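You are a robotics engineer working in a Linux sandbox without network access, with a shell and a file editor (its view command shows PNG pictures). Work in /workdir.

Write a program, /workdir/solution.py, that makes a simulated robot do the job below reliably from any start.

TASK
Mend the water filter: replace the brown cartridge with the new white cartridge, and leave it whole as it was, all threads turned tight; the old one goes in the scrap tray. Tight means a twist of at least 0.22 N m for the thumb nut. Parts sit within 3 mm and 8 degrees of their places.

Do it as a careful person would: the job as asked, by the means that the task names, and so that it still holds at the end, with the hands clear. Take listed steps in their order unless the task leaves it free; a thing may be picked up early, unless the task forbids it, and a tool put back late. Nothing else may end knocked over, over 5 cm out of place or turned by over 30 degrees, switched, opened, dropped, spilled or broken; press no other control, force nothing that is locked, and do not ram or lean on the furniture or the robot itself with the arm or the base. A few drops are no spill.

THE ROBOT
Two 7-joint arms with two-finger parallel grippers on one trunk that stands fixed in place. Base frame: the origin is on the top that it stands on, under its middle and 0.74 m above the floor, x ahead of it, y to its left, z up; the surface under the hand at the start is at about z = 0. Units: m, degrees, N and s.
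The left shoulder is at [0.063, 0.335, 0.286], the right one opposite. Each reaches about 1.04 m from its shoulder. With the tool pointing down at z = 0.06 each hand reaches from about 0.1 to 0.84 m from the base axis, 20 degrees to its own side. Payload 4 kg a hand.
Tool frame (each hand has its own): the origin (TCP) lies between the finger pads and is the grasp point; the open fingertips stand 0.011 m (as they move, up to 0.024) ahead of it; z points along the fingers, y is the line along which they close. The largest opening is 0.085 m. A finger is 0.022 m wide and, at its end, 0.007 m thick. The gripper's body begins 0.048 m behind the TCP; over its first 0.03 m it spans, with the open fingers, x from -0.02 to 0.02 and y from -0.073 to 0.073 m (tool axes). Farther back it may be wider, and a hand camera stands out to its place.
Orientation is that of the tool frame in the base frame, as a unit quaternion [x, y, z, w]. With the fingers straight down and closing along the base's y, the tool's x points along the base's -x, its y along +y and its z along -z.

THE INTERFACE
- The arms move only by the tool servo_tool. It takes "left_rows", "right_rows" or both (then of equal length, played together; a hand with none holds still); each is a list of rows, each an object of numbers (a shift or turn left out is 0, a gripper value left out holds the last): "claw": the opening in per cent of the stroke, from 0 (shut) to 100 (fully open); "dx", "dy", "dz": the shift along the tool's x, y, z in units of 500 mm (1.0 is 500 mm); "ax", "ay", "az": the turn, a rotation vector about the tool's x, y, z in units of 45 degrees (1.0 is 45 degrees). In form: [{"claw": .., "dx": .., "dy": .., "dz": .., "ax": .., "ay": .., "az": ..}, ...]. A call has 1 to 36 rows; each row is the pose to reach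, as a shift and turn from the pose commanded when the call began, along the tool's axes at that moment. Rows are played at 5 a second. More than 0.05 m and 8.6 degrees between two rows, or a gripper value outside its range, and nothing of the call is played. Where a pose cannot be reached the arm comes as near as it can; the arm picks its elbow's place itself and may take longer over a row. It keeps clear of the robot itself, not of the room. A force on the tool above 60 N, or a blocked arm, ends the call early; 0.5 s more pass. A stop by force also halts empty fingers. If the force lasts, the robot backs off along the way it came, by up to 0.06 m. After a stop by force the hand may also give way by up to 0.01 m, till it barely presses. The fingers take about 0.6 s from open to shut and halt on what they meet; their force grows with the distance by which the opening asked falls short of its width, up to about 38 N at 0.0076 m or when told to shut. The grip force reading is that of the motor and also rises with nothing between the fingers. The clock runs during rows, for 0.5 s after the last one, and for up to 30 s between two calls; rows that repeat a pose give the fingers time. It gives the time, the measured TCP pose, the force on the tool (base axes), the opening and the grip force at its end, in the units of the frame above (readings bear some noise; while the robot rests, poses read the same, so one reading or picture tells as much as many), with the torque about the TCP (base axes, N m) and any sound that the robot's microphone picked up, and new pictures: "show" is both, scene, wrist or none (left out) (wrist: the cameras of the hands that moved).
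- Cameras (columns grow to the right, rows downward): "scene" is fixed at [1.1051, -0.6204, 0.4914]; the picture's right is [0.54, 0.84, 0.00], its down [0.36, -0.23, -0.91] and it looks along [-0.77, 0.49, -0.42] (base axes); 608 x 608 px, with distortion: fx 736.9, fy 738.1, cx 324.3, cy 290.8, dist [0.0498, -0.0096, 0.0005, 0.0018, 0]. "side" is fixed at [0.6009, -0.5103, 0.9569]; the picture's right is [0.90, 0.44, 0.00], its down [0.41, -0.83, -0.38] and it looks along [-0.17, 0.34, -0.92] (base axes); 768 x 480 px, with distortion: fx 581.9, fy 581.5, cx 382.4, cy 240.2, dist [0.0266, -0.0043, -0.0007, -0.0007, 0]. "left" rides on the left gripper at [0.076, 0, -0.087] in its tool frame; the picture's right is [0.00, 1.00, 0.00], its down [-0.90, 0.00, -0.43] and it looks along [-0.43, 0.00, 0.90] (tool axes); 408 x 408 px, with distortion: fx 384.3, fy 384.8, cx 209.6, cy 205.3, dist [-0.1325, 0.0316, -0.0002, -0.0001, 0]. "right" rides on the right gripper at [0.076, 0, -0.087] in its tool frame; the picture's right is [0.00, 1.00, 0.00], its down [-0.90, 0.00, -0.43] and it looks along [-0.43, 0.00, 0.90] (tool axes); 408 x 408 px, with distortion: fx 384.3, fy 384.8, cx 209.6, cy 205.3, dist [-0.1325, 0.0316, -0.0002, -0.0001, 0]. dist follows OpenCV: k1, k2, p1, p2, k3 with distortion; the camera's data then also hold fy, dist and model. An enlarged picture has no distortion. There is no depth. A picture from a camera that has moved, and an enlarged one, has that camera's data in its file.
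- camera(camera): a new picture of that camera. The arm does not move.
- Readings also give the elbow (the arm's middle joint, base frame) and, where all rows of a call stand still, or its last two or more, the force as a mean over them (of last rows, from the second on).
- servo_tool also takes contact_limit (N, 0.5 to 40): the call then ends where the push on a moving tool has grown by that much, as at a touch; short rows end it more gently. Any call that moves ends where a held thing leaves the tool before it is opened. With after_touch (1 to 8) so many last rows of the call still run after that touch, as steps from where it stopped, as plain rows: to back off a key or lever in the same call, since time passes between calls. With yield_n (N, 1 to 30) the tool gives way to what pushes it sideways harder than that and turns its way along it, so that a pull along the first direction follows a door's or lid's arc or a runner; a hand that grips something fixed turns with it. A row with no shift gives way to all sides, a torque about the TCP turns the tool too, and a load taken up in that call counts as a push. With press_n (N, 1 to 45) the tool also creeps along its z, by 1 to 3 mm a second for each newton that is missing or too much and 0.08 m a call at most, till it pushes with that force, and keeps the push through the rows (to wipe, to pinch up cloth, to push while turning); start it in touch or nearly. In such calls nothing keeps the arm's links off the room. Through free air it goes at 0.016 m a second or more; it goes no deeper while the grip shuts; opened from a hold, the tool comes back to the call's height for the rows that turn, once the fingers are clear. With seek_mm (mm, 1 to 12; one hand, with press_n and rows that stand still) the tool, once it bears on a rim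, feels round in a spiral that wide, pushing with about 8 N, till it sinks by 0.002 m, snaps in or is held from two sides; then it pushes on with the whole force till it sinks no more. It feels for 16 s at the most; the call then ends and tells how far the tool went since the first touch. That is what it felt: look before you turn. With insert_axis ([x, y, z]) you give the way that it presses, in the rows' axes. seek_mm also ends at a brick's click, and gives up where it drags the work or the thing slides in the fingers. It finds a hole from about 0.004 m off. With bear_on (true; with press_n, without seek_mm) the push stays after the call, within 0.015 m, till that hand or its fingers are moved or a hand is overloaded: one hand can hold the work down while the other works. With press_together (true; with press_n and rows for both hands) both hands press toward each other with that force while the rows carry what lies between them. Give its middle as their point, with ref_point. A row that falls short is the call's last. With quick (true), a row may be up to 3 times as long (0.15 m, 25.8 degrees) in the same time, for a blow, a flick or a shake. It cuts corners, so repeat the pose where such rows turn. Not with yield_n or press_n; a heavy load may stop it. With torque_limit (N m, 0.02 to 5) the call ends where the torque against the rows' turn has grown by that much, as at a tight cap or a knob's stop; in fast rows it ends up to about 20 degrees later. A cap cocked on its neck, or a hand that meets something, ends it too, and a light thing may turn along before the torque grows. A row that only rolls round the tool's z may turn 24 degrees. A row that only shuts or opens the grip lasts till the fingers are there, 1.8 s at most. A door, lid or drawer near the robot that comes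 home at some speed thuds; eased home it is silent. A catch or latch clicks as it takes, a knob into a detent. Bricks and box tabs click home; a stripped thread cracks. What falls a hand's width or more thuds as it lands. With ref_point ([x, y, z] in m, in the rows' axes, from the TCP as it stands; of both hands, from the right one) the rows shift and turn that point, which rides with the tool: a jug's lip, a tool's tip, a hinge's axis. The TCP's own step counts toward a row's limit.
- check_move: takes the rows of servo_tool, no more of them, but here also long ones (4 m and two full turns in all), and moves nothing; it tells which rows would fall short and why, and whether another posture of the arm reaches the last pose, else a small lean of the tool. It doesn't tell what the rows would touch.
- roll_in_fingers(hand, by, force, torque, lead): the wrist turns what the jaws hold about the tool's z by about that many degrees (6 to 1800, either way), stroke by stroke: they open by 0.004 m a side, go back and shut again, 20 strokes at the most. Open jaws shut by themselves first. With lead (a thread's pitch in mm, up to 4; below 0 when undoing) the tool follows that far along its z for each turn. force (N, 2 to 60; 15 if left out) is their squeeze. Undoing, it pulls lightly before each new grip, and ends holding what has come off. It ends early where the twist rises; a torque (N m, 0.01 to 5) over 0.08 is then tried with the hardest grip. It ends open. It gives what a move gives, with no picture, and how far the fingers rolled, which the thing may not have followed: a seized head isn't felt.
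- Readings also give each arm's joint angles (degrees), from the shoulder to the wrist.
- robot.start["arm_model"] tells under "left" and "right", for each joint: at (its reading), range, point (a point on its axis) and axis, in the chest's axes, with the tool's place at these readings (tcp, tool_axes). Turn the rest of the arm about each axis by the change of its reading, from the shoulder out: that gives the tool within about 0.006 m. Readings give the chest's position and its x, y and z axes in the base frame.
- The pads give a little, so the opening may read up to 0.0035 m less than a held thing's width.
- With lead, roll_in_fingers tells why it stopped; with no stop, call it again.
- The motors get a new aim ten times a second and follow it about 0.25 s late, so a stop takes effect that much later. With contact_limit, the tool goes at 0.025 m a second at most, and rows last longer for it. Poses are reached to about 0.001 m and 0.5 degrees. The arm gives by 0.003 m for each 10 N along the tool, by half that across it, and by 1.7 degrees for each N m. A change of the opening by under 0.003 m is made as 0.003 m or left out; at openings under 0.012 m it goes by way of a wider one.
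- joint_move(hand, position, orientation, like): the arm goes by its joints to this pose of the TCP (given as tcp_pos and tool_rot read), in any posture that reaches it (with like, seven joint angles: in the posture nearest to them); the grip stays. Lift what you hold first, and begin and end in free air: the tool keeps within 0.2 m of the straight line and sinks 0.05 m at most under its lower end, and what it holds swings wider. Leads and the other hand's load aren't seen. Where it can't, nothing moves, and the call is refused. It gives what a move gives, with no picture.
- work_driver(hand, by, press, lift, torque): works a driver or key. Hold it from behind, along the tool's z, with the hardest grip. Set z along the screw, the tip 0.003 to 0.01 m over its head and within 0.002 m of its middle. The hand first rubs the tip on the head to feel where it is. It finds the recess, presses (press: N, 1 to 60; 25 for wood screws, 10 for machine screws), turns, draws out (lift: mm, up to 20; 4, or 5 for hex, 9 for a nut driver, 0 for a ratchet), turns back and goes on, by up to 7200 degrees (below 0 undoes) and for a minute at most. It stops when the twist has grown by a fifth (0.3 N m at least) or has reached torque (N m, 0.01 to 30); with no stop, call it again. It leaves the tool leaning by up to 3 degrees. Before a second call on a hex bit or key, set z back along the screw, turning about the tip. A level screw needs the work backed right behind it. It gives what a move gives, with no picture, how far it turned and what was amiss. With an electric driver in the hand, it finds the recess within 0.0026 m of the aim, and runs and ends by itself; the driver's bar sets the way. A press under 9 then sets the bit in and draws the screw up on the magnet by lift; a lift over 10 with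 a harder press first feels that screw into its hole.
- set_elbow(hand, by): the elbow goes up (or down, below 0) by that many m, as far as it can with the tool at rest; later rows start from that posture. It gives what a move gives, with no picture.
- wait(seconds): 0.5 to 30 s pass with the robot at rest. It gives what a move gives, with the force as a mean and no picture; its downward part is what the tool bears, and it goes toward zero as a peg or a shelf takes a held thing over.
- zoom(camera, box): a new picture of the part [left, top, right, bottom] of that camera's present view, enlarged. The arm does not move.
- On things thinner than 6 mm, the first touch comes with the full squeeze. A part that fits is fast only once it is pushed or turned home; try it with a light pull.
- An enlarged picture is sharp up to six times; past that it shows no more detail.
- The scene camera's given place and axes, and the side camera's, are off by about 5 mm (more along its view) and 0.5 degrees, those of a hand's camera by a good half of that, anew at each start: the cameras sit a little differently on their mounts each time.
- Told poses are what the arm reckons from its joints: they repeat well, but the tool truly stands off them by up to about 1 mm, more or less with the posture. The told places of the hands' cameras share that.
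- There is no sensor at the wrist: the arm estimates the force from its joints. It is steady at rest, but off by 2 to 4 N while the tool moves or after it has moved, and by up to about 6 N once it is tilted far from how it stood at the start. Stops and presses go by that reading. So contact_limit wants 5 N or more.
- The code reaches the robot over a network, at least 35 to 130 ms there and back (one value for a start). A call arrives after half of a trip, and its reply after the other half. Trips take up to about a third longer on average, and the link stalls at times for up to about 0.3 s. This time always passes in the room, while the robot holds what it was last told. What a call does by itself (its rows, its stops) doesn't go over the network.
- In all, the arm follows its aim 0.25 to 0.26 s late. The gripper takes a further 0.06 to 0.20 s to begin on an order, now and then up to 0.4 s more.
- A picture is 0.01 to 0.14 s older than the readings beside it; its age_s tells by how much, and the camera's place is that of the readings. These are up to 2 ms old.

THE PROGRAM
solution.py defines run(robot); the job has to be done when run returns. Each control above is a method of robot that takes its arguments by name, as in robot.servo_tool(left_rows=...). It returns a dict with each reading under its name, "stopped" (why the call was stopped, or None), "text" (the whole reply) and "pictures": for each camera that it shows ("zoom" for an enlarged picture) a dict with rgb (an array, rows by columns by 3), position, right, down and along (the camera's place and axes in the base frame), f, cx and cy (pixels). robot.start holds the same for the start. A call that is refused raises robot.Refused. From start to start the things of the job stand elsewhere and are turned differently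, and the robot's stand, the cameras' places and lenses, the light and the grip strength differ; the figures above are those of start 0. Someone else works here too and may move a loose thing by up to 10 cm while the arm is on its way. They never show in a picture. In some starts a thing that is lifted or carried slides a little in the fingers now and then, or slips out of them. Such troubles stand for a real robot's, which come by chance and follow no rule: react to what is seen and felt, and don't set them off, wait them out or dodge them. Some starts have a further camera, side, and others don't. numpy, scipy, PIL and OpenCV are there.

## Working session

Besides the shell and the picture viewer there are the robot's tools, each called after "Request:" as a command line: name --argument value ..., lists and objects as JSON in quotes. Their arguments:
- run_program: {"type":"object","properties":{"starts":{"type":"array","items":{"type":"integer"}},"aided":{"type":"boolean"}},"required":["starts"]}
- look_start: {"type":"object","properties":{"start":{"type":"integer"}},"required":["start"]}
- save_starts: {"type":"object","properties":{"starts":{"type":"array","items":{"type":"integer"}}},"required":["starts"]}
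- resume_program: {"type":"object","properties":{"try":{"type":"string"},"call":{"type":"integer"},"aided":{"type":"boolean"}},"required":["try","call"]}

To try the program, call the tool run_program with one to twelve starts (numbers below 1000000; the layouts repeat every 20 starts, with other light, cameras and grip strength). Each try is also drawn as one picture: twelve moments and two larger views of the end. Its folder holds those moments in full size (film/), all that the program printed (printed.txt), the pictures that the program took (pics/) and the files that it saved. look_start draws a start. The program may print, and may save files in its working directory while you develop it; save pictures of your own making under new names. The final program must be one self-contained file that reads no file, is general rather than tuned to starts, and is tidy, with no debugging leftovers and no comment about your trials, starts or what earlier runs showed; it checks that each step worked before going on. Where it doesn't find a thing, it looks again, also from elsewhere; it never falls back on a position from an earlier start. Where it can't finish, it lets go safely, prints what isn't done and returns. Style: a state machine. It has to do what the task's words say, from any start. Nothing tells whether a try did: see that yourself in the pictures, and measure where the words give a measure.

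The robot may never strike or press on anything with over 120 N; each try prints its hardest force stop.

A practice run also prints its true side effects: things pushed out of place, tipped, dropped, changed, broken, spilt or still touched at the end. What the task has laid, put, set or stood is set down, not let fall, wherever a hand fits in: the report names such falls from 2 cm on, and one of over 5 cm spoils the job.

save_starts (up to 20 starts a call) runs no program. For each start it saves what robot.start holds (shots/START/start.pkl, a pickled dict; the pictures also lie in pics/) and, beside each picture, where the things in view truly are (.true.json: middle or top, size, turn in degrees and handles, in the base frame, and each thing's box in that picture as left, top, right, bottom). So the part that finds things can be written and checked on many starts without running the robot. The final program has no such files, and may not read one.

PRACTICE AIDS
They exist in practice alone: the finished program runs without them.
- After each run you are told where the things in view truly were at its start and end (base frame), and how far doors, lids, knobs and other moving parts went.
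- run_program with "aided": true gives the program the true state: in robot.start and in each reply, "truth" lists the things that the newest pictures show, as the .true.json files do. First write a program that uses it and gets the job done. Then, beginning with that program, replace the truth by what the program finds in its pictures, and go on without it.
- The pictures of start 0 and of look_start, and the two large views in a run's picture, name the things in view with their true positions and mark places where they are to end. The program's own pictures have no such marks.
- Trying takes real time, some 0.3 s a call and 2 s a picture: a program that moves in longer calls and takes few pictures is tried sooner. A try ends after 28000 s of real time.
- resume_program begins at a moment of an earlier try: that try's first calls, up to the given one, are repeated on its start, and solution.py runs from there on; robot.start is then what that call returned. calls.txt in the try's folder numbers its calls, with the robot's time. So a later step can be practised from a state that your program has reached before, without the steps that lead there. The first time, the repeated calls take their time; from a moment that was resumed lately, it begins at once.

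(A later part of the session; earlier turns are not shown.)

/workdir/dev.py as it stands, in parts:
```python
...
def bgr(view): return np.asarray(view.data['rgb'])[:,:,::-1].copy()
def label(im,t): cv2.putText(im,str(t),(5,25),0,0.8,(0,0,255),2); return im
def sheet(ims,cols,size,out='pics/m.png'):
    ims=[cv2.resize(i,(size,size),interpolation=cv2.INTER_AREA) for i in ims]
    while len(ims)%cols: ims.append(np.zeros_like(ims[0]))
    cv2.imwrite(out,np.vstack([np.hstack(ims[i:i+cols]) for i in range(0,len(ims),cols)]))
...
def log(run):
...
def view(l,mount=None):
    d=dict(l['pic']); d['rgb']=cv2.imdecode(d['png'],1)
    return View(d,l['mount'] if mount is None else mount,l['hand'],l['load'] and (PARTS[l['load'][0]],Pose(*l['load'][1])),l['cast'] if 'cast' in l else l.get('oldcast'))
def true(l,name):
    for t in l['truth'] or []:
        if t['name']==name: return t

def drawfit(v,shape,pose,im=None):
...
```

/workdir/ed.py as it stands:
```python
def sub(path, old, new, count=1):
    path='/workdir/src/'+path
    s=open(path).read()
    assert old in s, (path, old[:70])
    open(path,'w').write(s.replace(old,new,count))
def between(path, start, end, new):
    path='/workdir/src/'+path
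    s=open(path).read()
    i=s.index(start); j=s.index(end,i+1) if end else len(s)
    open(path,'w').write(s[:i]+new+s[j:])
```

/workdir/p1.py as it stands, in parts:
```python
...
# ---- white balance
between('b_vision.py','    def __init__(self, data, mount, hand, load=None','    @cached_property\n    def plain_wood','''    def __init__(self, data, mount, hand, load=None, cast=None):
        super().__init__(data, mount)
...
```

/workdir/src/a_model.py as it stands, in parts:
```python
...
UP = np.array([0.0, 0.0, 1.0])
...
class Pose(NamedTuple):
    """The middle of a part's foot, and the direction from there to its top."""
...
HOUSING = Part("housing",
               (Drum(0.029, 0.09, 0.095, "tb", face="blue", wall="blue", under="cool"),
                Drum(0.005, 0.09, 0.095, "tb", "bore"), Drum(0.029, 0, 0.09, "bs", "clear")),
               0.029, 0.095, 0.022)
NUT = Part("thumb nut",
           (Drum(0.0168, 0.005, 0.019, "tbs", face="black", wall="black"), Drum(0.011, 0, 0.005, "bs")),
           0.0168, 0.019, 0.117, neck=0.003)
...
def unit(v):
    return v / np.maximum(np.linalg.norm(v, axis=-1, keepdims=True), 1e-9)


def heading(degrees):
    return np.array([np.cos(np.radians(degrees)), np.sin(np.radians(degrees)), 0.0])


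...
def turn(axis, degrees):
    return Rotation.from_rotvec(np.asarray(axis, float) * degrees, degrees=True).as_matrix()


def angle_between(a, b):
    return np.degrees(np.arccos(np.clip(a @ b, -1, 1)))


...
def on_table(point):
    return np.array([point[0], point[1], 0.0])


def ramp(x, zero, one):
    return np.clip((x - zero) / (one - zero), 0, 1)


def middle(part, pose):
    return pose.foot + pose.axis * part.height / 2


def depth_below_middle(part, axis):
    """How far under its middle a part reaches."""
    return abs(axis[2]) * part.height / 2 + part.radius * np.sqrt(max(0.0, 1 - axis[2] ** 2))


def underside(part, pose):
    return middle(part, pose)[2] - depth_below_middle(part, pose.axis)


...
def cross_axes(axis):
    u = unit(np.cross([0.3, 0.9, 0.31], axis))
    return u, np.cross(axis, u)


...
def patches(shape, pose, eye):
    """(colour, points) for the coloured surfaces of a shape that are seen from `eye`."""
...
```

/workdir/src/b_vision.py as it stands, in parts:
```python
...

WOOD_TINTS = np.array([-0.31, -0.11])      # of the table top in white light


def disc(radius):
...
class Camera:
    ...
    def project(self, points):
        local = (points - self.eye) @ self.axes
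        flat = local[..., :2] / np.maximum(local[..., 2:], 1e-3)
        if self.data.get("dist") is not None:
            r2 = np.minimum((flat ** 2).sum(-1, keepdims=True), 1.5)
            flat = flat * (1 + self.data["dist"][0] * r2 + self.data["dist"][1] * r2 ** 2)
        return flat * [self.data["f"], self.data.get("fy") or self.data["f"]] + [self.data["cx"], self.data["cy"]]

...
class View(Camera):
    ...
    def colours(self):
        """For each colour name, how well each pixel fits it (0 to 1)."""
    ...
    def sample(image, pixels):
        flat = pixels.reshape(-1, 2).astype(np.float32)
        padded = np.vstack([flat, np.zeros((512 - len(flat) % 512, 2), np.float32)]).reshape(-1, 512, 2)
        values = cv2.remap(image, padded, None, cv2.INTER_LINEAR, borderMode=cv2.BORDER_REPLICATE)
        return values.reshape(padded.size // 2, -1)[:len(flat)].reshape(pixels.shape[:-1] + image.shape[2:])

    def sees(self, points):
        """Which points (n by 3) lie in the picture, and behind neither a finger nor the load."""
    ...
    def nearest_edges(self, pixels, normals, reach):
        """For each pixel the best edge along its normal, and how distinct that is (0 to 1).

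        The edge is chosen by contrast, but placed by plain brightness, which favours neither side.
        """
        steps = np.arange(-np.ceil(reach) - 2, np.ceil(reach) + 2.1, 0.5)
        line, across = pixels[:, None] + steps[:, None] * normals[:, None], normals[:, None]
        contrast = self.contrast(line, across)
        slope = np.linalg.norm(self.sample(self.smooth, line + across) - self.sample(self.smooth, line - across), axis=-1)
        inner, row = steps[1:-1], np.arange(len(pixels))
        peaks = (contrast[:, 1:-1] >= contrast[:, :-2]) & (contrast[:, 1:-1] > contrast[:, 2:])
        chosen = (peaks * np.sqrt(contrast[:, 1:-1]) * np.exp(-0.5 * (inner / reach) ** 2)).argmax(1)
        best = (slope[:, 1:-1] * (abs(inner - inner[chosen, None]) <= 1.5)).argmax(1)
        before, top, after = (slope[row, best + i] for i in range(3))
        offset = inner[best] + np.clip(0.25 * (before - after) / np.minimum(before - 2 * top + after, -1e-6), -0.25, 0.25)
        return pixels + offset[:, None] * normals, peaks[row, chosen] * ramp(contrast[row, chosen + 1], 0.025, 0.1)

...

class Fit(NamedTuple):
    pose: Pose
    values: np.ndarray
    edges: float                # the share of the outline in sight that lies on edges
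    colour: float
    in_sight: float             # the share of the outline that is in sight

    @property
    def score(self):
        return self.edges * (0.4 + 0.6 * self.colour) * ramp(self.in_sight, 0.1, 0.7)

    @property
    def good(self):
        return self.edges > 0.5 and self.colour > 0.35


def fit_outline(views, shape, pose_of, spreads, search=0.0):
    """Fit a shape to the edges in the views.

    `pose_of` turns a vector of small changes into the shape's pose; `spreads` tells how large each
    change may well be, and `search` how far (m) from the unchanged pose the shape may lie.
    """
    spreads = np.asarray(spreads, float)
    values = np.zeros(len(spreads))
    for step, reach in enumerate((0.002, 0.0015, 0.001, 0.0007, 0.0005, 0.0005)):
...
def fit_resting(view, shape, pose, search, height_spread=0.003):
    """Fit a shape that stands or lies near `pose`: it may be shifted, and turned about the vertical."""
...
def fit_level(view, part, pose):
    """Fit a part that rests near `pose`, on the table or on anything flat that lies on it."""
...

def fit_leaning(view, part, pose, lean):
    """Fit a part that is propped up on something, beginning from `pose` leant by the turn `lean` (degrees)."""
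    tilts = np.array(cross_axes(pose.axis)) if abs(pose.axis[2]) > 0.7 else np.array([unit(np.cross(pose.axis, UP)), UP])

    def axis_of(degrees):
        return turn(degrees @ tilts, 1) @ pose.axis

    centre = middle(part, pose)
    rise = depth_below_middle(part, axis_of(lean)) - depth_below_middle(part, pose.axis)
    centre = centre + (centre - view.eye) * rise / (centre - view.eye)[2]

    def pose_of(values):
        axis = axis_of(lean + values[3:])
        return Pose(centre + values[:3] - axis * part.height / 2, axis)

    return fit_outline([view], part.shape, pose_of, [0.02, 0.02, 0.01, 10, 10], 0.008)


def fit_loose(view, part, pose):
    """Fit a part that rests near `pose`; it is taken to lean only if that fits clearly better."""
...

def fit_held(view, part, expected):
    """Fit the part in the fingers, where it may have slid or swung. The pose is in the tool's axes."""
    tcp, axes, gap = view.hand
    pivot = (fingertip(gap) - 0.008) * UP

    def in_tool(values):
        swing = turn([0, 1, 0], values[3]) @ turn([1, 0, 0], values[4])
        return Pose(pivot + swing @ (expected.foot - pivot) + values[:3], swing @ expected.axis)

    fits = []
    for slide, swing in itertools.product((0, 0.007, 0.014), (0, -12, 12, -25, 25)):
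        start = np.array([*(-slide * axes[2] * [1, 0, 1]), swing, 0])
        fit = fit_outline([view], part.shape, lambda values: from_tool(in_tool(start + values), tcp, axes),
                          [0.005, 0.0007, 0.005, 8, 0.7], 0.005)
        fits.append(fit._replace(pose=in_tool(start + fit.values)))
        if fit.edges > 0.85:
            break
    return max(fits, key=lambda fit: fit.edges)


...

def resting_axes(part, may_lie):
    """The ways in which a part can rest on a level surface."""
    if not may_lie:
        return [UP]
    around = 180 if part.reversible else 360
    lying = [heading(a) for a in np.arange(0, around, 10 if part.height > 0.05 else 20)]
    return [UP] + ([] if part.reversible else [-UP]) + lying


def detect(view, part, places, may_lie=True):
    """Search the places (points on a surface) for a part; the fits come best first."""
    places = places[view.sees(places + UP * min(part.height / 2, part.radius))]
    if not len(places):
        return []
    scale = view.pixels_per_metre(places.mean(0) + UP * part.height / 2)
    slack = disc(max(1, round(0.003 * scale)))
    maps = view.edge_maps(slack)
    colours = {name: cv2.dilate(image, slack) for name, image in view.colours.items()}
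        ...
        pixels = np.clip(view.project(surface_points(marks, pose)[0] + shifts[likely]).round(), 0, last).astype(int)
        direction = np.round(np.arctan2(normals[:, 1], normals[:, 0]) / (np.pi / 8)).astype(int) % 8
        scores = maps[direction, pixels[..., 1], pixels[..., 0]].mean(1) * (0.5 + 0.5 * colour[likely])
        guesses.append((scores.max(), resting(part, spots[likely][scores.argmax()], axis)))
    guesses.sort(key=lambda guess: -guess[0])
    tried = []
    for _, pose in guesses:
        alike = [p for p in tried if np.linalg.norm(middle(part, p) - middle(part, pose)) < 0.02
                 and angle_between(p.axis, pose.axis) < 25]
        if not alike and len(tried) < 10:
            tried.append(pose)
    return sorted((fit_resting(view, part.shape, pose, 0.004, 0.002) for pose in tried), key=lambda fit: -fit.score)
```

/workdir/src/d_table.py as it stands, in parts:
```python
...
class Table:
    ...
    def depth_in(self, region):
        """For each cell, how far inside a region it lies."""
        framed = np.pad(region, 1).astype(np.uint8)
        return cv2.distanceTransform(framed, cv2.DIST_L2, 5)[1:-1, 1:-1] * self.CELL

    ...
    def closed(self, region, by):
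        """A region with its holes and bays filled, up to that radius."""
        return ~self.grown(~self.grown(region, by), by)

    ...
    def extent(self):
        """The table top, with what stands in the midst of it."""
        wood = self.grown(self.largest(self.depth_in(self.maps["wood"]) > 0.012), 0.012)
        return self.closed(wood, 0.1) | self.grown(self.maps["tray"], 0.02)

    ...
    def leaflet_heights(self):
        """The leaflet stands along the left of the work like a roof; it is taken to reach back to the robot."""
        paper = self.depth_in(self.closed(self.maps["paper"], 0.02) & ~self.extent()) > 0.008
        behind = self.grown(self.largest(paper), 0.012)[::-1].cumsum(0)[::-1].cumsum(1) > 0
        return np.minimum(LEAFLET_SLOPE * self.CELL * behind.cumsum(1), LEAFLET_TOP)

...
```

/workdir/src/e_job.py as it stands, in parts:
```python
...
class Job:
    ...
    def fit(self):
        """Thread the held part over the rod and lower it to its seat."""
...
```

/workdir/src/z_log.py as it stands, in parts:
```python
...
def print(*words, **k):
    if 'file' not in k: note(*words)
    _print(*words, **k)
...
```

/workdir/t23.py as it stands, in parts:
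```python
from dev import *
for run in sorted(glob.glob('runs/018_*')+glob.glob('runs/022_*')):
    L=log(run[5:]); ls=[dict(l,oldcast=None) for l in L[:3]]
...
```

View /workdir/pics/m.png

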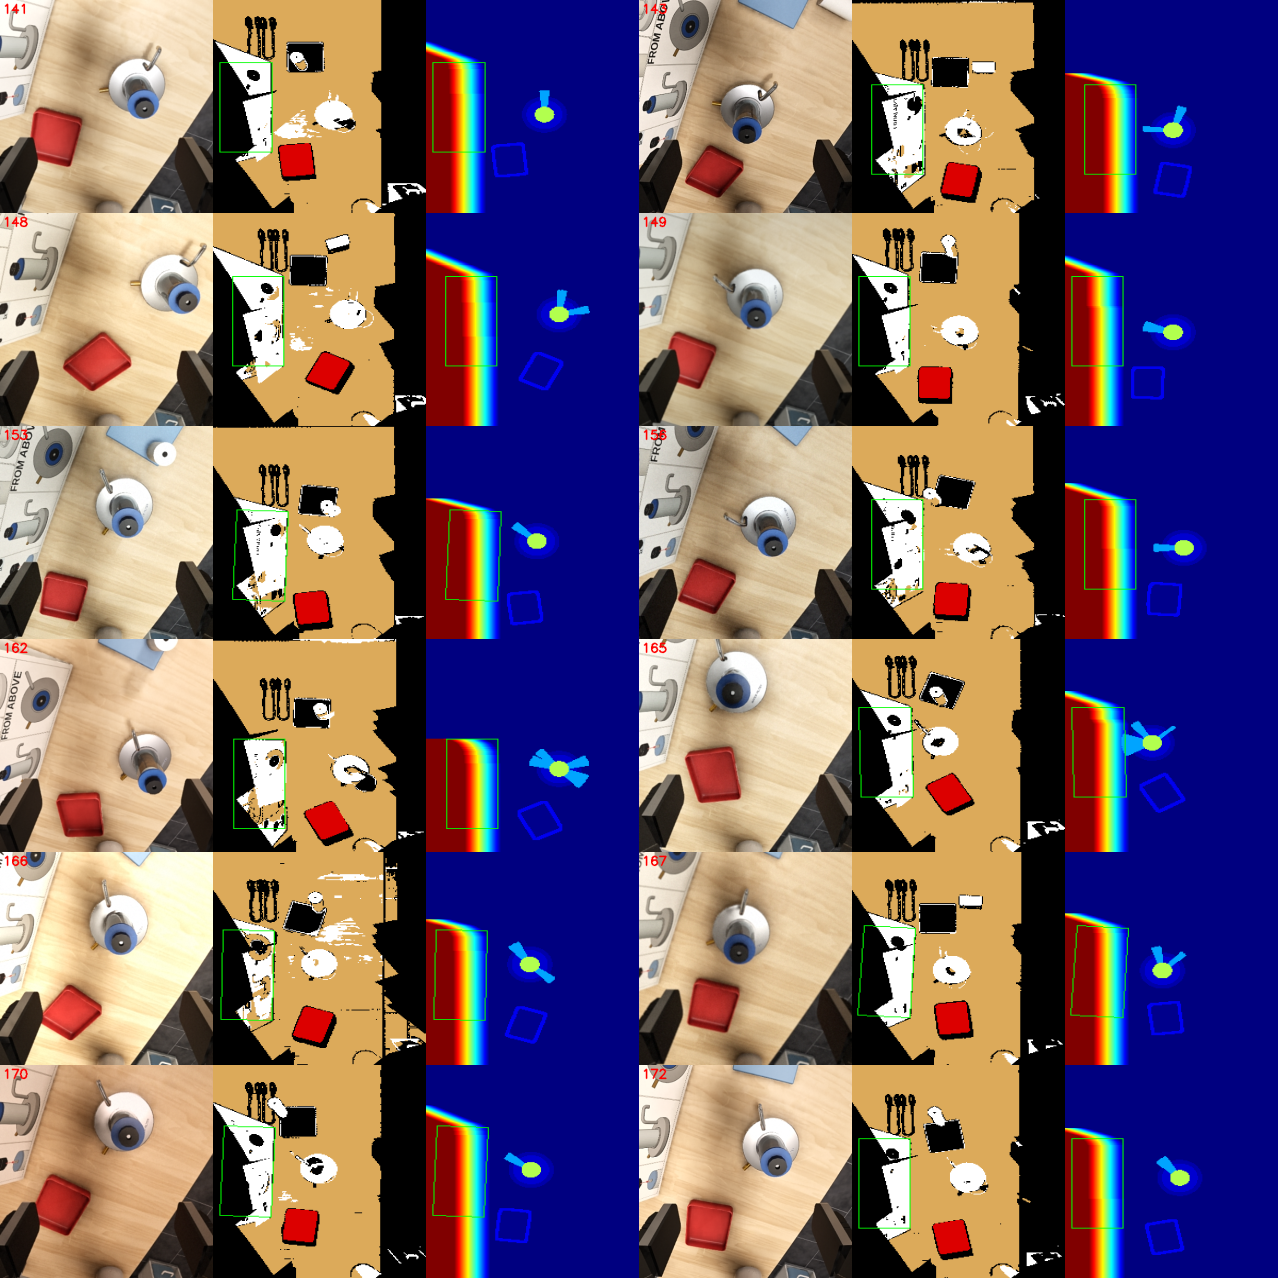

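```bash
cd /workdir && python3 - <<'E'
from ed import *
sub('d_table.py','''        paper = self.depth_in(self.closed(self.maps["paper"], 0.02) & ~self.extent()) > 0.008
''','''        left = self.grid[..., 1] > -0.15
        paper = self.depth_in(self.closed(self.maps["paper"], 0.02) & left & ~self.extent()) > 0.008
''')
E
cat > t24.py <<'E'
from dev import *
L=log('022_start170')
xs,ys=np.meshgrid(np.arange(-0.1,0.1,0.004),np.arange(-0.1,0.1,0.004))
ims=[]; c=np.array([0.462,-0.19,0])
for i in range(76,112):
    l=L[i-1]
    if 'views_from' not in l['tag']: continue
    v=view(l); g=np.stack([xs,ys,0*xs+0.003],-1).reshape(-1,3)+c
    t0=time.time()
    gs=detect(v,HOUSING,g)[:4]
    fits=[fit_loose(v,HOUSING,f.pose) for f in gs]
    print(i,true(l,'filter housing') and true(l,'filter housing')['centre'],f'{time.time()-t0:.1f}')
    for a,f in zip(gs,fits): print('    ',middle(HOUSING,a.pose)*1000,a.pose.axis,f'{a.edges:.2f} {a.colour:.2f} ->',middle(HOUSING,f.pose)*1000,f.pose.axis,f'{f.edges:.2f} {f.colour:.2f} {f.in_sight:.2f}')
    if fits and len(ims)<6: ims.append(label(drawfit(v,HOUSING.shape,max(fits,key=lambda f:f.score).pose),i))
sheet(ims,3,408)
E
python3 t24.py | head -60
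```

```text
76 [0.462, -0.19, 0.042] 1.3
     [ 503.83 -176.59   52.17] [ 0.  0. -1.] 0.27 1.00 -> [ 506.02 -175.32   57.46] [ 0.  0. -1.] 0.30 1.00 1.00
     [ 459.66 -187.32   30.98] [-0.95 -0.31  0.  ] 0.31 0.75 -> [ 457.61 -187.84   28.95] [-0.95 -0.32  0.  ] 0.30 0.72 1.00
     [ 463.31 -185.71   33.01] [0.95 0.32 0.  ] 0.30 0.75 -> [ 463.31 -185.64   33.05] [0.95 0.32 0.  ] 0.28 0.75 1.00
     [ 374.17 -193.03   31.4 ] [ 0.99 -0.14  0.  ] 0.25 0.75 -> [ 369.06 -193.88   25.18] [ 0.99 -0.14  0.  ] 0.24 0.77 1.00
77 [0.462, -0.19, 0.042] 0.8
     [ 461.51 -188.4    50.85] [ 0.  0. -1.] 0.44 0.92 -> [ 461.51 -188.46   51.52] [ 0.  0. -1.] 0.43 0.92 0.62
     [ 555.62 -150.     50.37] [ 0.  0. -1.] 0.26 0.83 -> [ 555.93 -149.44   47.51] [ 0.  0. -1.] 0.25 0.83 1.00
     [ 527.53 -133.48   31.76] [ 0.94 -0.35  0.  ] 0.24 0.87 -> [ 527.81 -133.46   29.  ] [ 0.94 -0.34  0.  ] 0.23 0.88 1.00
     [ 523.8  -192.73   50.43] [ 0.  0. -1.] 0.22 1.00 -> [ 523.89 -192.5    37.64] [ 0.  0. -1.] 0.24 1.00 1.00
78 [0.462, -0.19, 0.042] 0.8
     [ 454.64 -196.06   31.64] [-1.   -0.06  0.  ] 0.55 0.99 -> [ 454.7  -197.29   29.01] [-1.   -0.06  0.  ] 0.56 0.99 0.76
     [ 453.63 -179.2    32.16] [-1.   -0.06  0.  ] 0.44 0.65 -> [ 448.99 -184.73   39.01] [-1.   -0.04  0.  ] 0.41 0.00 0.80
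     [ 363.77 -186.83   32.29] [1.   0.07 0.  ] 0.36 0.65 -> [ 363.58 -184.46   33.  ] [1.   0.07 0.  ] 0.35 0.62 1.00
     [ 447.41 -218.09   32.45] [-0.84  0.54  0.  ] 0.24 0.98 -> [ 442.88 -224.28   33.  ] [-0.78  0.62  0.  ] 0.28 0.71 0.70
80 [0.462, -0.19, 0.042] 1.2
     [ 458.42 -193.67   30.44] [-0.99 -0.17  0.  ] 0.37 0.88 -> [ 457.8  -193.94   28.94] [-0.98 -0.17  0.  ] 0.41 0.91 1.00
     [ 485.53 -181.89   32.26] [0.98 0.19 0.  ] 0.31 0.95 -> [ 485.77 -181.75   32.99] [0.98 0.19 0.  ] 0.31 0.96 1.00
     [ 537.83 -163.1    49.37] [ 0.  0. -1.] 0.31 0.88 -> [ 536.38 -164.8    37.82] [ 0.  0. -1.] 0.32 0.87 1.00
     [ 406.29 -205.32   49.76] [ 0.  0. -1.] 0.27 1.00 -> [ 397.64 -208.78   29.45] [ 0.  0. -1.] 0.31 1.00 1.00
81 [0.462, -0.19, 0.042] 1.1
     [ 464.07 -187.83   51.66] [ 0.  0. -1.] 0.34 0.94 -> [ 456.9  -189.68   51.51] [ 0.  0. -1.] 0.40 0.96 1.00
     [ 523.46 -173.71   50.85] [ 0.  0. -1.] 0.32 1.00 -> [ 523.09 -173.8    51.52] [ 0.  0. -1.] 0.34 1.00 1.00
     [ 425.03 -196.88   50.87] [ 0.  0. -1.] 0.39 0.58 -> [ 424.69 -197.02   51.51] [ 0.  0. -1.] 0.40 0.58 1.00
     [ 558.26 -149.56   49.35] [ 0.  0. -1.] 0.33 0.58 -> [ 568.61 -146.26   35.26] [ 0.  0. -1.] 0.47 0.58 1.00
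82 [0.462, -0.19, 0.042] 0.9
     [ 526.82 -165.89   31.13] [-1.   -0.09  0.  ] 0.35 0.86 -> [ 518.68 -164.43   17.41] [-1.   -0.09  0.  ] 0.34 0.88 0.75
     [ 542.47 -169.15   49.82] [ 0.  0. -1.] 0.35 0.69 -> [ 541.23 -169.29   47.46] [ 0.  0. -1.] 0.37 0.69 0.88
     [ 536.81 -168.95   49.99] [0. 0. 1.] 0.36 0.63 -> [ 532.7  -168.7    42.03] [0. 0. 1.] 0.38 0.64 0.82
     [477.25 -98.09  32.01] [-0.06 -1.    0.  ] 0.45 0.78 -> [478.11 -98.1   33.  ] [-0.05 -1.    0.  ] 0.43 0.78 0.42
84 [0.462, -0.19, 0.042] 1.2
     [ 452.95 -174.26   32.1 ] [-0.75 -0.66  0.  ] 0.34 0.87 -> [ 451.09 -171.97   33.06] [-0.67 -0.74  0.  ] 0.30 0.80 0.77
     [ 498.14 -122.24   49.97] [ 0.  0. -1.] 0.36 1.00 -> [ 496.9  -121.17   47.48] [ 0.  0. -1.] 0.33 1.00 0.59
     [ 540.57 -163.58   50.48] [ 0.  0. -1.] 0.32 0.80 -> [ 537.26 -159.76   51.48] [ 0.  0. -1.] 0.34 0.83 0.94
     [ 462.47 -192.66   32.24] [-0.99 -0.16  0.  ] 0.28 0.91 -> [ 462.96 -192.88   33.  ] [-0.99 -0.16  0.  ] 0.30 0.89 1.00
85 [0.462, -0.19, 0.042] 0.0
86 [0.462, -0.19, 0.042] 1.3
     [ 459.7  -187.46   30.98] [-0.95 -0.31  0.  ] 0.30 0.84 -> [ 457.76 -188.05   28.93] [-0.95 -0.31  0.  ] 0.29 0.82 1.00
     [ 464.06 -185.57   33.01] [0.95 0.32 0.  ] 0.31 0.75 -> [ 467.84 -184.99   38.94] [0.94 0.33 0.  ] 0.29 0.75 1.00
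     [ 404.48 -204.57   49.85] [ 0.  0. -1.] 0.24 1.00 -> [ 398.99 -205.51   43.01] [ 0.  0. -1.] 0.27 1.00 1.00
     [ 504.21 -178.47   50.4 ] [ 0.  0. -1.] 0.23 1.00 -> [ 506.84 -175.18   57.54] [ 0.  0. -1.] 0.30 1.00 1.00
87 [0.462, -0.19, 0.042] 0.8
     [ 461.44 -188.2    50.8 ] [ 0.  0. -1.] 0.44 0.89 -> [ 461.49 -188.64   57.51] [ 0.  0. -1.] 0.46 0.89 0.61
     [ 555.91 -149.85   50.41] [ 0.  0. -1.] 0.29 0.78 -> [ 555.85 -150.01   51.49] [ 0.  0. -1.] 0.30 0.78 1.00
     [ 526.29 -133.49   31.72] [ 0.95 -0.33  0.  ] 0.24 0.90 -> [ 526.41 -133.03   29.  ] [ 0.95 -0.32  0.  ] 0.25 0.91 1.00
     [ 539.06 -157.02   50.62] [ 0.  0. -1.] 0.20 0.96 -> [ 547.89 -149.44   51.47] [ 0.  0. -1.] 0.27 0.92 1.00
88 [0.462, -0.19, 0.042] 0.8
     [ 455.13 -196.16   31.71] [-1.   -0.06  0.  ] 0.56 0.99 -> [ 461.55 -190.32   43.23] [-0.92 -0.21 -0.32] 0.81 1.00 0.62
     [ 364.21 -186.53   32.33] [1.   0.07 0.  ] 0.35 0.67 -> [ 365.11 -192.04   38.97] [0.99 0.11 0.  ] 0.27 0.69 1.00
     [ 449.16 -221.4    31.91] [-0.85  0.53  0.  ] 0.23 1.00 -> [ 443.18 -224.18   33.  ] [-0.78  0.62  0.  ] 0.27 0.69 0.70
     [ 436.28 -210.21   51.27] [ 0.  0. -1.] 0.24 0.91 -> [ 436.15 -204.76   60.64] [ 0.  0. -1.] 0.27 0.89 0.74
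90 [0.462, -0.19, 0.042] 1.1
     [ 458.86 -193.96   30.44] [-0.99 -0.16  0.  ] 0.41 0.89 -> [ 458.18 -194.17   28.96] [-0.99 -0.17  0.  ] 0.41 0.91 1.00
     [ 485.98 -182.4    32.46] [0.98 0.19 0.  ] 0.34 0.98 -> [ 485.96 -182.6    33.  ] [0.98 0.19 0.  ] 0.30 0.99 1.00
     [ 538.09 -163.47   49.32] [ 0.  0. -1.] 0.30 0.89 -> [ 536.35 -165.01   32.77] [ 0.  0. -1.] 0.33 0.88 1.00
     [ 406.   -205.61   49.84] [ 0.  0. -1.] 0.25 1.00 -> [ 399.02 -208.26   32.32] [ 0.  0. -1.] 0.32 1.00 1.00
91 [0.462, -0.19, 0.042] 1.1
     [ 459.18 -189.74   51.07] [ 0.  0. -1.] 0.35 0.93 -> [ 459.   -189.78   51.53] [ 0.  0. -1.] 0.36 0.93 1.00
     [ 525.33 -173.61   50.92] [ 0.  0. -1.] 0.31 1.00 -> [ 521.24 -175.09   57.51] [ 0.  0. -1.] 0.32 1.00 1.00
     [ 560.05 -149.37   49.19] [ 0.  0. -1.] 0.34 0.58 -> [ 571.16 -145.95   34.88] [ 0.  0. -1.] 0.47 0.58 1.00Exception ignored on flushing sys.stdout:
BrokenPipeError: [Errno 32] Broken pipe
```

View /workdir/pics/m.png

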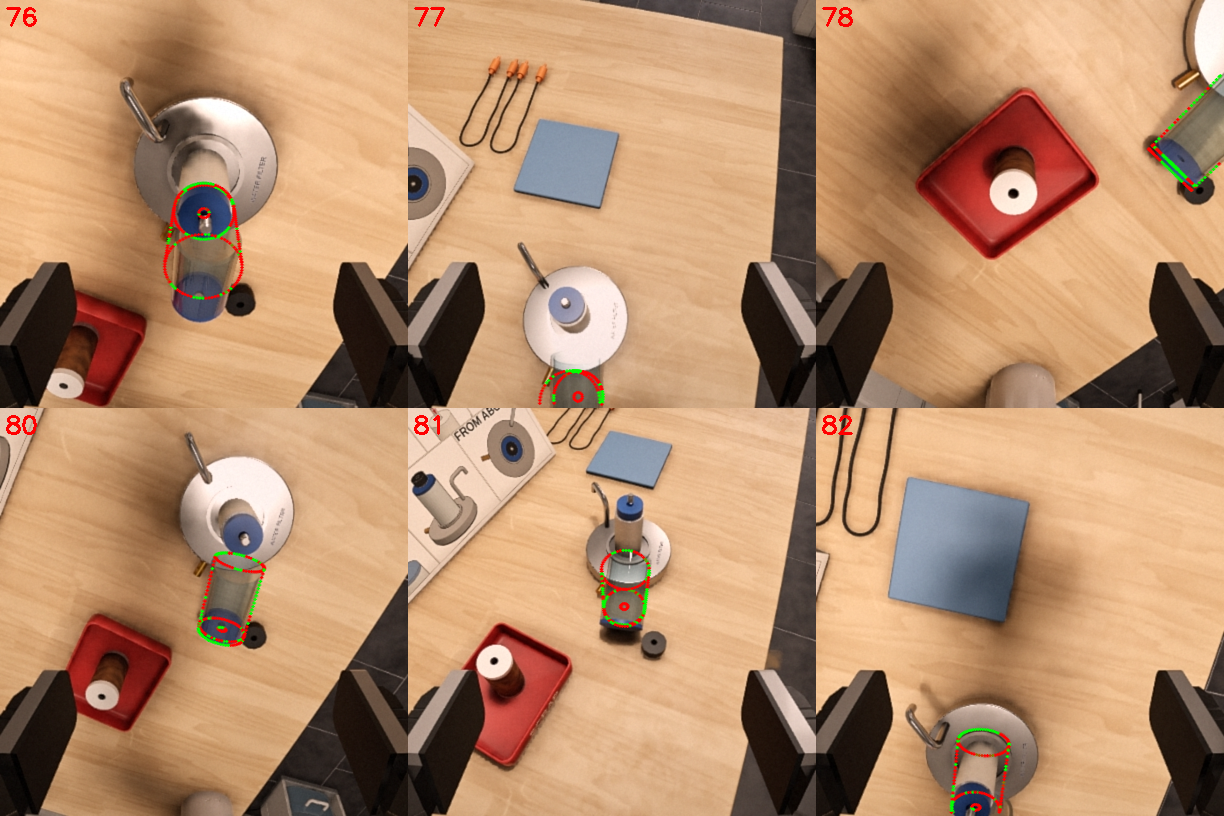

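```bash
cd /workdir && cat > t24.py <<'E'
from dev import *
L=log('022_start170')
ims=[]; c=np.array([0.462,-0.19,0.0425]); ax=unit(np.array([-0.92,-0.21,-0.325])); P=Pose(c-ax*0.0475,ax)
xs,ys=np.meshgrid(np.arange(-0.1,0.1,0.004),np.arange(-0.1,0.1,0.004)); g=np.stack([xs,ys,0*xs+0.003],-1).reshape(-1,3)+on_table(c)
import dev
def axes2(part, may_lie):
    lying=[heading(a) for a in np.arange(0,360,10)]
    return [UP,-UP]+lying+[unit(a+s*0.33*UP) for a in lying for s in (-1,1)]
for i in (76,78,79,80,81,84):
    l=L[i-1]; v=view(l)
    f=fit_resting(v,HOUSING.shape,P,0.002,0.002)
    print(i,l['tag'][-20:],middle(HOUSING,f.pose)*1000,f'{f.edges:.2f} {f.colour:.2f} {f.in_sight:.2f}')
    ims.append(label(drawfit(v,HOUSING.shape,f.pose),i))
    old=dev.resting_axes; dev.resting_axes=axes2; t0=time.time()
    for f in detect(v,HOUSING,g)[:3]: print('     ',middle(HOUSING,f.pose)*1000,f.pose.axis,f'{f.edges:.2f} {f.colour:.2f} {f.in_sight:.2f} {time.time()-t0:.1f}')
    dev.resting_axes=old
sheet(ims,3,408)
E
python3 t24.py
```

```text
76 arch/views_from/look [ 460.28 -190.06   42.02] 0.52 1.00 1.00
      [ 461.7  -189.57   43.25] [-0.93 -0.21 -0.31] 0.53 1.00 1.00 2.1
      [ 544.7  -149.13   43.92] [-0.82 -0.48 -0.31] 0.35 0.98 1.00 2.1
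      [ 503.83 -176.59   52.17] [ 0.  0. -1.] 0.27 1.00 1.00 2.1
78 arch/views_from/look [ 461.04 -190.74   42.13] 0.84 1.00 0.62
      [ 461.07 -189.32   44.67] [-0.93 -0.21 -0.31] 0.84 1.00 0.62 1.0
      [ 363.77 -186.83   32.29] [1.   0.07 0.  ] 0.36 0.65 1.00 1.0
      [ 457.36 -172.25   46.05] [-0.73 -0.61 -0.31] 0.31 0.70 0.77 1.0
79 find/search/look [ 460.9  -190.76   42.69] 0.89 1.00 0.63
      [ 460.93 -189.83   44.17] [-0.93 -0.2  -0.31] 0.88 1.00 0.63 1.1
      [ 460.83 -190.67   42.03] [-0.94  0.15  0.31] 0.51 1.00 0.72 1.1
      [ 375.98 -187.43   44.78] [0.93 0.17 0.31] 0.40 1.00 0.88 1.1
80 arch/views_from/look [ 460.96 -189.92   42.6 ] 0.57 1.00 1.00
      [ 461.67 -189.49   43.75] [-0.93 -0.21 -0.31] 0.58 1.00 1.00 2.0
      [ 537.83 -163.1    49.37] [ 0.  0. -1.] 0.31 0.88 1.00 2.0
      [ 406.29 -205.32   49.76] [ 0.  0. -1.] 0.27 1.00 1.00 2.0
81 arch/views_from/look [ 460.2  -189.51   42.09] 0.72 1.00 1.00
      [ 458.68 -189.84   44.33] [-0.93 -0.21 -0.31] 0.67 1.00 1.00 1.7
      [ 467.92 -186.79   45.22] [ 0.92  0.24 -0.31] 0.42 1.00 1.00 1.7
      [ 464.07 -187.83   51.66] [ 0.  0. -1.] 0.34 0.94 1.00 1.7
84 arch/views_from/look [ 461.88 -189.54   42.96] 0.63 1.00 0.98
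      [ 462.54 -189.71   43.7 ] [-0.93 -0.21 -0.31] 0.63 1.00 0.97 1.8
      [ 538.33 -151.4    45.08] [-0.73  0.61 -0.31] 0.38 0.94 0.84 1.8
      [ 498.14 -122.24   49.97] [ 0.  0. -1.] 0.36 1.00 0.59 1.8
```

View /workdir/pics/m.png

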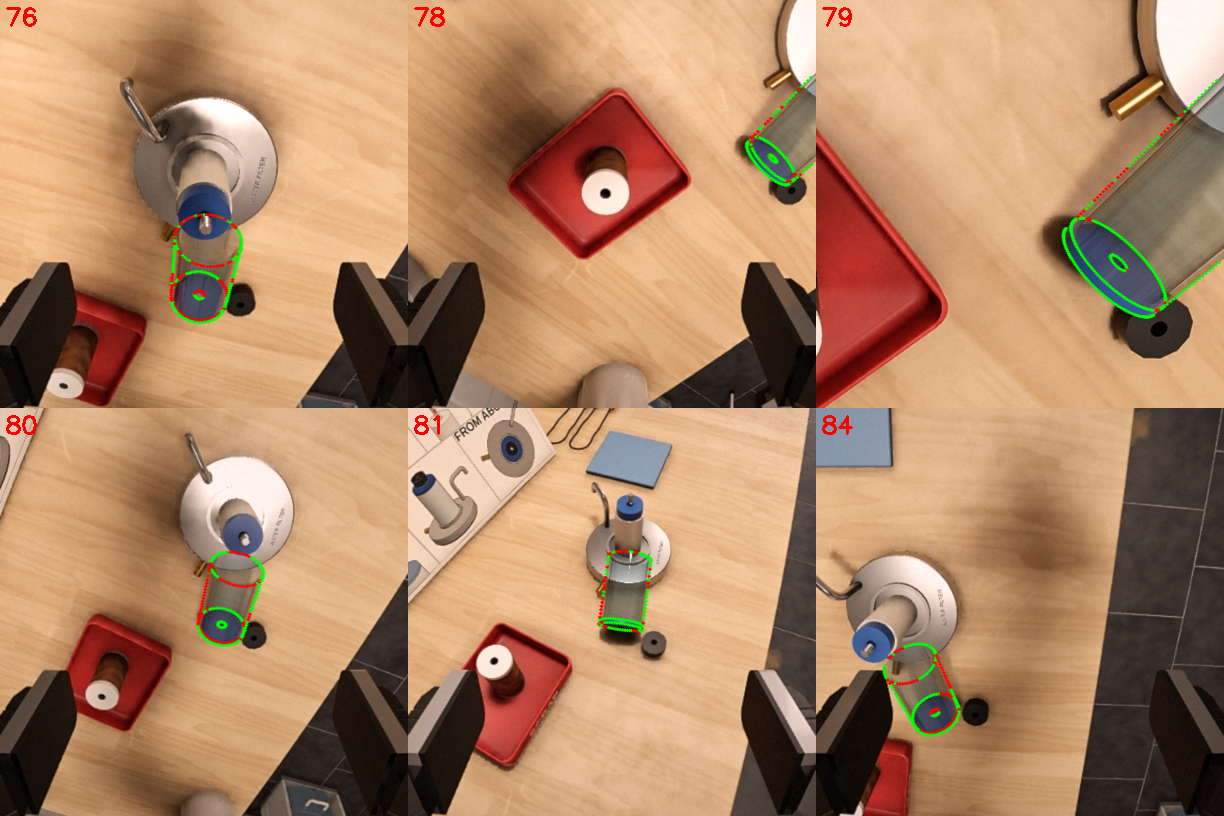

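```bash
cd /workdir && python3 - <<'E'
from ed import *
between('b_vision.py','class Fit(NamedTuple):','def fit_outline(','''class Fit(NamedTuple):
    pose: Pose
    values: np.ndarray
    edges: float                # the share of the outline in sight that lies on edges
    colour: float
    in_sight: float             # the share of the outline that is in sight

    @property
    def score(self):
        return self.edges * (0.4 + 0.6 * self.colour) * ramp(self.in_sight, 0.1, 0.7)

    def good(self, edges=0.6):
        return self.edges > 0.9 or (self.edges > edges and self.colour > 0.35)


''')
between('b_vision.py','def fit_leaning(','def fit_held(','''def reseated(view, part, pose, axis):
    """A part turned to another axis, that rests on the same surface and is seen in the same direction."""
    centre, rise = middle(part, pose), depth_below_middle(part, axis) - depth_below_middle(part, pose.axis)
    return Pose(centre + (centre - view.eye) * rise / (centre - view.eye)[2] - axis * part.height / 2, axis)


def fit_leaning(view, part, pose):
    """Fit a part near `pose` that may be propped up on something."""
    centre, tilts = middle(part, pose), np.array(cross_axes(pose.axis))

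    def pose_of(values):
        axis = turn(values[3:] @ tilts, 1) @ pose.axis
        return Pose(centre + values[:3] - axis * part.height / 2, axis)

    return fit_outline([view], part.shape, pose_of, [0.02, 0.02, 0.01, 10, 10], 0.008)


def fit_loose(view, part, pose):
    """Fit a part that rests near `pose`; it is taken to lean only if that fits clearly better."""
    stands = abs(pose.axis[2]) > 0.7
    flat = unit(pose.axis * UP if stands else on_table(pose.axis))
    level = fit_level(view, part, reseated(view, part, pose, flat))
    if level.edges > 0.88:
        return level
    sideways = [heading(a) for a in range(0, 360, 90)] if stands else [UP, -UP]
    axes = [pose.axis] + [unit(flat + PROPPED * way) for way in sideways]
    fits = [fit_leaning(view, part, reseated(view, part, pose, axis)) for axis in axes]
    fits = [fit for fit in fits if fit.edges > level.edges + 0.12 and -0.005 < underside(part, fit.pose) < 0.03]
    return max(fits, key=lambda fit: fit.score, default=level)


''')
between('b_vision.py','def resting_axes(','def detect(','''def resting_axes(part, may_lie):
    """The ways in which a part can rest: on an end, on its side or, if it is long, with one end propped up."""
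    if not may_lie:
        return [UP]
    around, long = 180 if part.reversible else 360, part.height > 2 * part.radius
    lying = [unit(heading(a) + slope * UP) for a in range(0, around, 10 if long else 20)
             for slope in ((0, PROPPED, -PROPPED) if long else (0,))]
    return [UP] + ([] if part.reversible else [-UP]) + lying


''')
sub('b_vision.py','''      # of the table top in white light
''','''      # of the table top in white light
PROPPED = 0.33                              # the slope of a part that lies with one end on a rim
''')
sub('b_vision.py','''angle_between(p.axis, pose.axis) < 25]''','''angle_between(p.axis, pose.axis) < 15]''')
sub('b_vision.py','''len(tried) < 10:''','''len(tried) < 12:''')
sub('b_vision.py','''        slope = np.linalg.norm(self.sample(self.smooth, line + across) - self.sample(self.smooth, line - across), axis=-1)
''','''        slope = np.linalg.norm(self.sample(self.smooth, line + across) - self.sample(self.smooth, line - across),
                               axis=-1)
''')
sub('b_vision.py','''        offset = inner[best] + np.clip(0.25 * (before - after) / np.minimum(before - 2 * top + after, -1e-6), -0.25, 0.25)
''','''        bend = np.minimum(before - 2 * top + after, -1e-6)
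        offset = inner[best] + np.clip(0.25 * (before - after) / bend, -0.25, 0.25)
''')
E
(python3 t17.py 018_start141,018_start143,018_start148 > /tmp/a1.txt & python3 t17.py 018_start149,018_start153,018_start156 > /tmp/a2.txt & python3 t17.py 022_start162,022_start165 > /tmp/a3.txt & python3 t17.py 022_start166,022_start172 > /tmp/a4.txt ; wait); nproc; cat /tmp/a?.txt | wc -l; cat /tmp/a?.txt | grep -v "rank \[0\]"; cat /tmp/a?.txt | awk '{gsub("s","",$NF); s+=$NF; if($NF>m)m=$NF} END{print s/NR,m}'
```

```text
2
96
022_start162 22 thumb nut tilt 0 rank [2] 0.78 0.14 wrong 0.48 2.3s
022_start165 30 housing tilt 90 rank [] [] wrong 0.31 11.0s
022_start165 34 housing tilt 90 rank [] [] wrong 0.28 9.2s
022_start165 34 thumb nut tilt 0 rank [] [] wrong 0.37 2.5s
022_start166 22 thumb nut tilt 0 rank [] [] wrong 0.31 2.0s
022_start172 35 white cartridge tilt 90 rank [] [] wrong 0.47 20.7s
022_start172 52 white cartridge tilt 90 rank [] [] wrong 0.37 5.0s
8.11042 9.6
```

```bash
cd /workdir && cat > t25.py <<'E'
from dev import *
ims=[]
for run,i,name in (('022_start162',22,'thumb nut'),('022_start165',30,'filter housing'),('022_start165',34,'filter housing'),('022_start166',22,'thumb nut'),('022_start172',35,'white cartridge'),('022_start172',52,'white cartridge')):
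    l=log(run)[i-1]; v=view(l); t=true(l,name); im=bgr(v); p=v.project(np.array(t['centre'])); cv2.circle(im,tuple(p.astype(int)),30,(0,0,255),1)
    print(run,i,t['centre'],t.get('tilt')); ims.append(label(im,f'{run[-3:]} {i}'))
sheet(ims,3,408)
E
python3 t25.py
```

```text
022_start162 22 [0.336, -0.14, 0.01] 0
022_start165 30 [0.672, -0.288, 0.029] 90
022_start165 34 [0.672, -0.288, 0.029] 90
022_start166 22 [0.647, -0.239, 0.01] 0
022_start172 35 [1.063, -0.069, 0.02] 90
022_start172 52 [1.063, -0.069, 0.02] 90
```

View /workdir/pics/m.png

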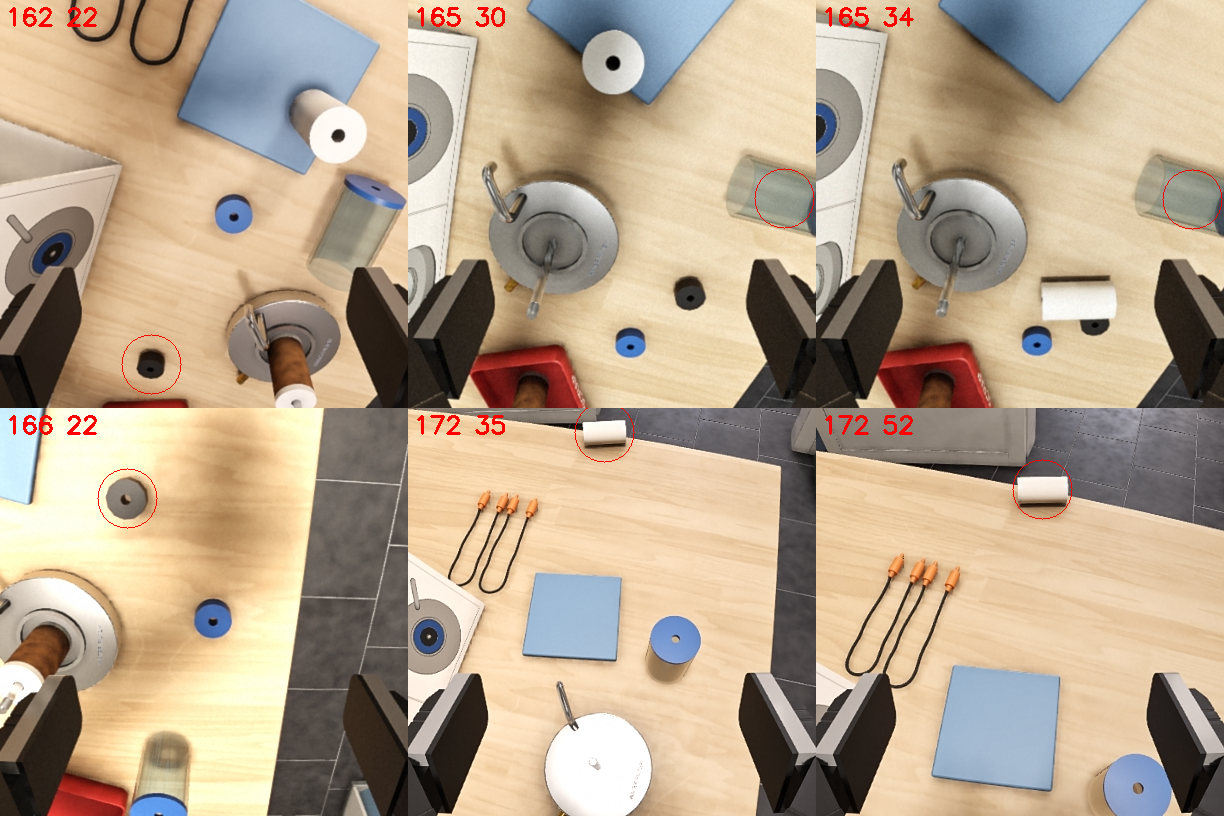

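```bash
cd /workdir && cat > t26.py <<'E'
from dev import *
for run in sorted(glob.glob('runs/018_*')+glob.glob('runs/022_*')):
    out=[]
    for i,l in enumerate(log(run[5:])):
        t=true(l,'thumb nut')
        if not t or t['centre'][2]>0.015 or t.get('tilt',0)>5 or l['load']: continue
        v=view(l); P=Pose(on_table(t['centre']),UP)
        f=fit_resting(v,NUT.shape,P,0.003,0.001)
        if f.edges<0.7: continue
        for col,pts in patches(NUT.shape,f.pose,v.eye):
            pts=pts[v.sees(pts)]
            if len(pts)<3: continue
            px=v.project(pts); b,g=np.median(v.sample(v.tints,px)-v.cast,0); li=np.median(v.sample(v.smooth,px).mean(1)); m=v.sample(v.colours['black'],px).mean()
            wood=np.median(v.smooth.mean(2))
            if m<0.8: out.append(f'#{i+1} {"top" if len(pts)>9 else "wall"} L{li:.0f}/{wood:.0f} b{b:.2f} m{m:.2f}')
    print(run[-3:],out)
E
python3 t26.py
```

```text
141 ['#16 wall L16/164 b-0.51 m0.63', '#20 wall L15/154 b-0.52 m0.61', '#24 wall L16/161 b-0.50 m0.70', '#26 wall L17/171 b-0.48 m0.76', '#46 wall L16/81 b-0.45 m0.80', '#47 wall L15/81 b-0.50 m0.74']
143 []
148 ['#20 wall L14/168 b-0.45 m0.79', '#24 wall L14/168 b-0.49 m0.74', '#28 wall L12/156 b-0.47 m0.70', '#55 wall L16/83 b-0.48 m0.72', '#56 wall L13/154 b-0.50 m0.71']
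149 ['#65 top L102/210 b-0.11 m0.74', '#65 wall L29/210 b-0.56 m0.55']
153 ['#16 wall L20/146 b-0.57 m0.44', '#24 wall L16/125 b-0.53 m0.59']
156 []
162 ['#18 wall L17/161 b-0.60 m0.23', '#22 wall L20/174 b-0.62 m0.15']
165 ['#30 wall L29/182 b-0.60 m0.23', '#38 wall L14/141 b-0.53 m0.61', '#39 wall L20/157 b-0.55 m0.48']
166 ['#22 top L124/173 b-0.22 m0.20', '#30 top L104/229 b-0.24 m0.52', '#31 top L99/192 b-0.23 m0.68']
167 ['#18 wall L21/105 b-0.26 m0.58', '#19 wall L19/145 b-0.57 m0.46', '#28 wall L18/148 b-0.62 m0.25', '#32 wall L18/134 b-0.53 m0.52', '#67 wall L19/172 b-0.51 m0.65', '#92 wall L19/157 b-0.54 m0.59']
170 ['#21 wall L15/66 b0.60 m0.26', '#63 wall L18/113 b-0.51 m0.71', '#65 wall L13/111 b-0.51 m0.72', '#73 wall L17/113 b-0.55 m0.59', '#108 wall L18/153 b-0.54 m0.55', '#129 wall L21/168 b-0.56 m0.53', '#139 wall L17/162 b-0.59 m0.48']
172 ['#34 wall L21/174 b-0.50 m0.62', '#50 wall L17/169 b-0.52 m0.56']
```

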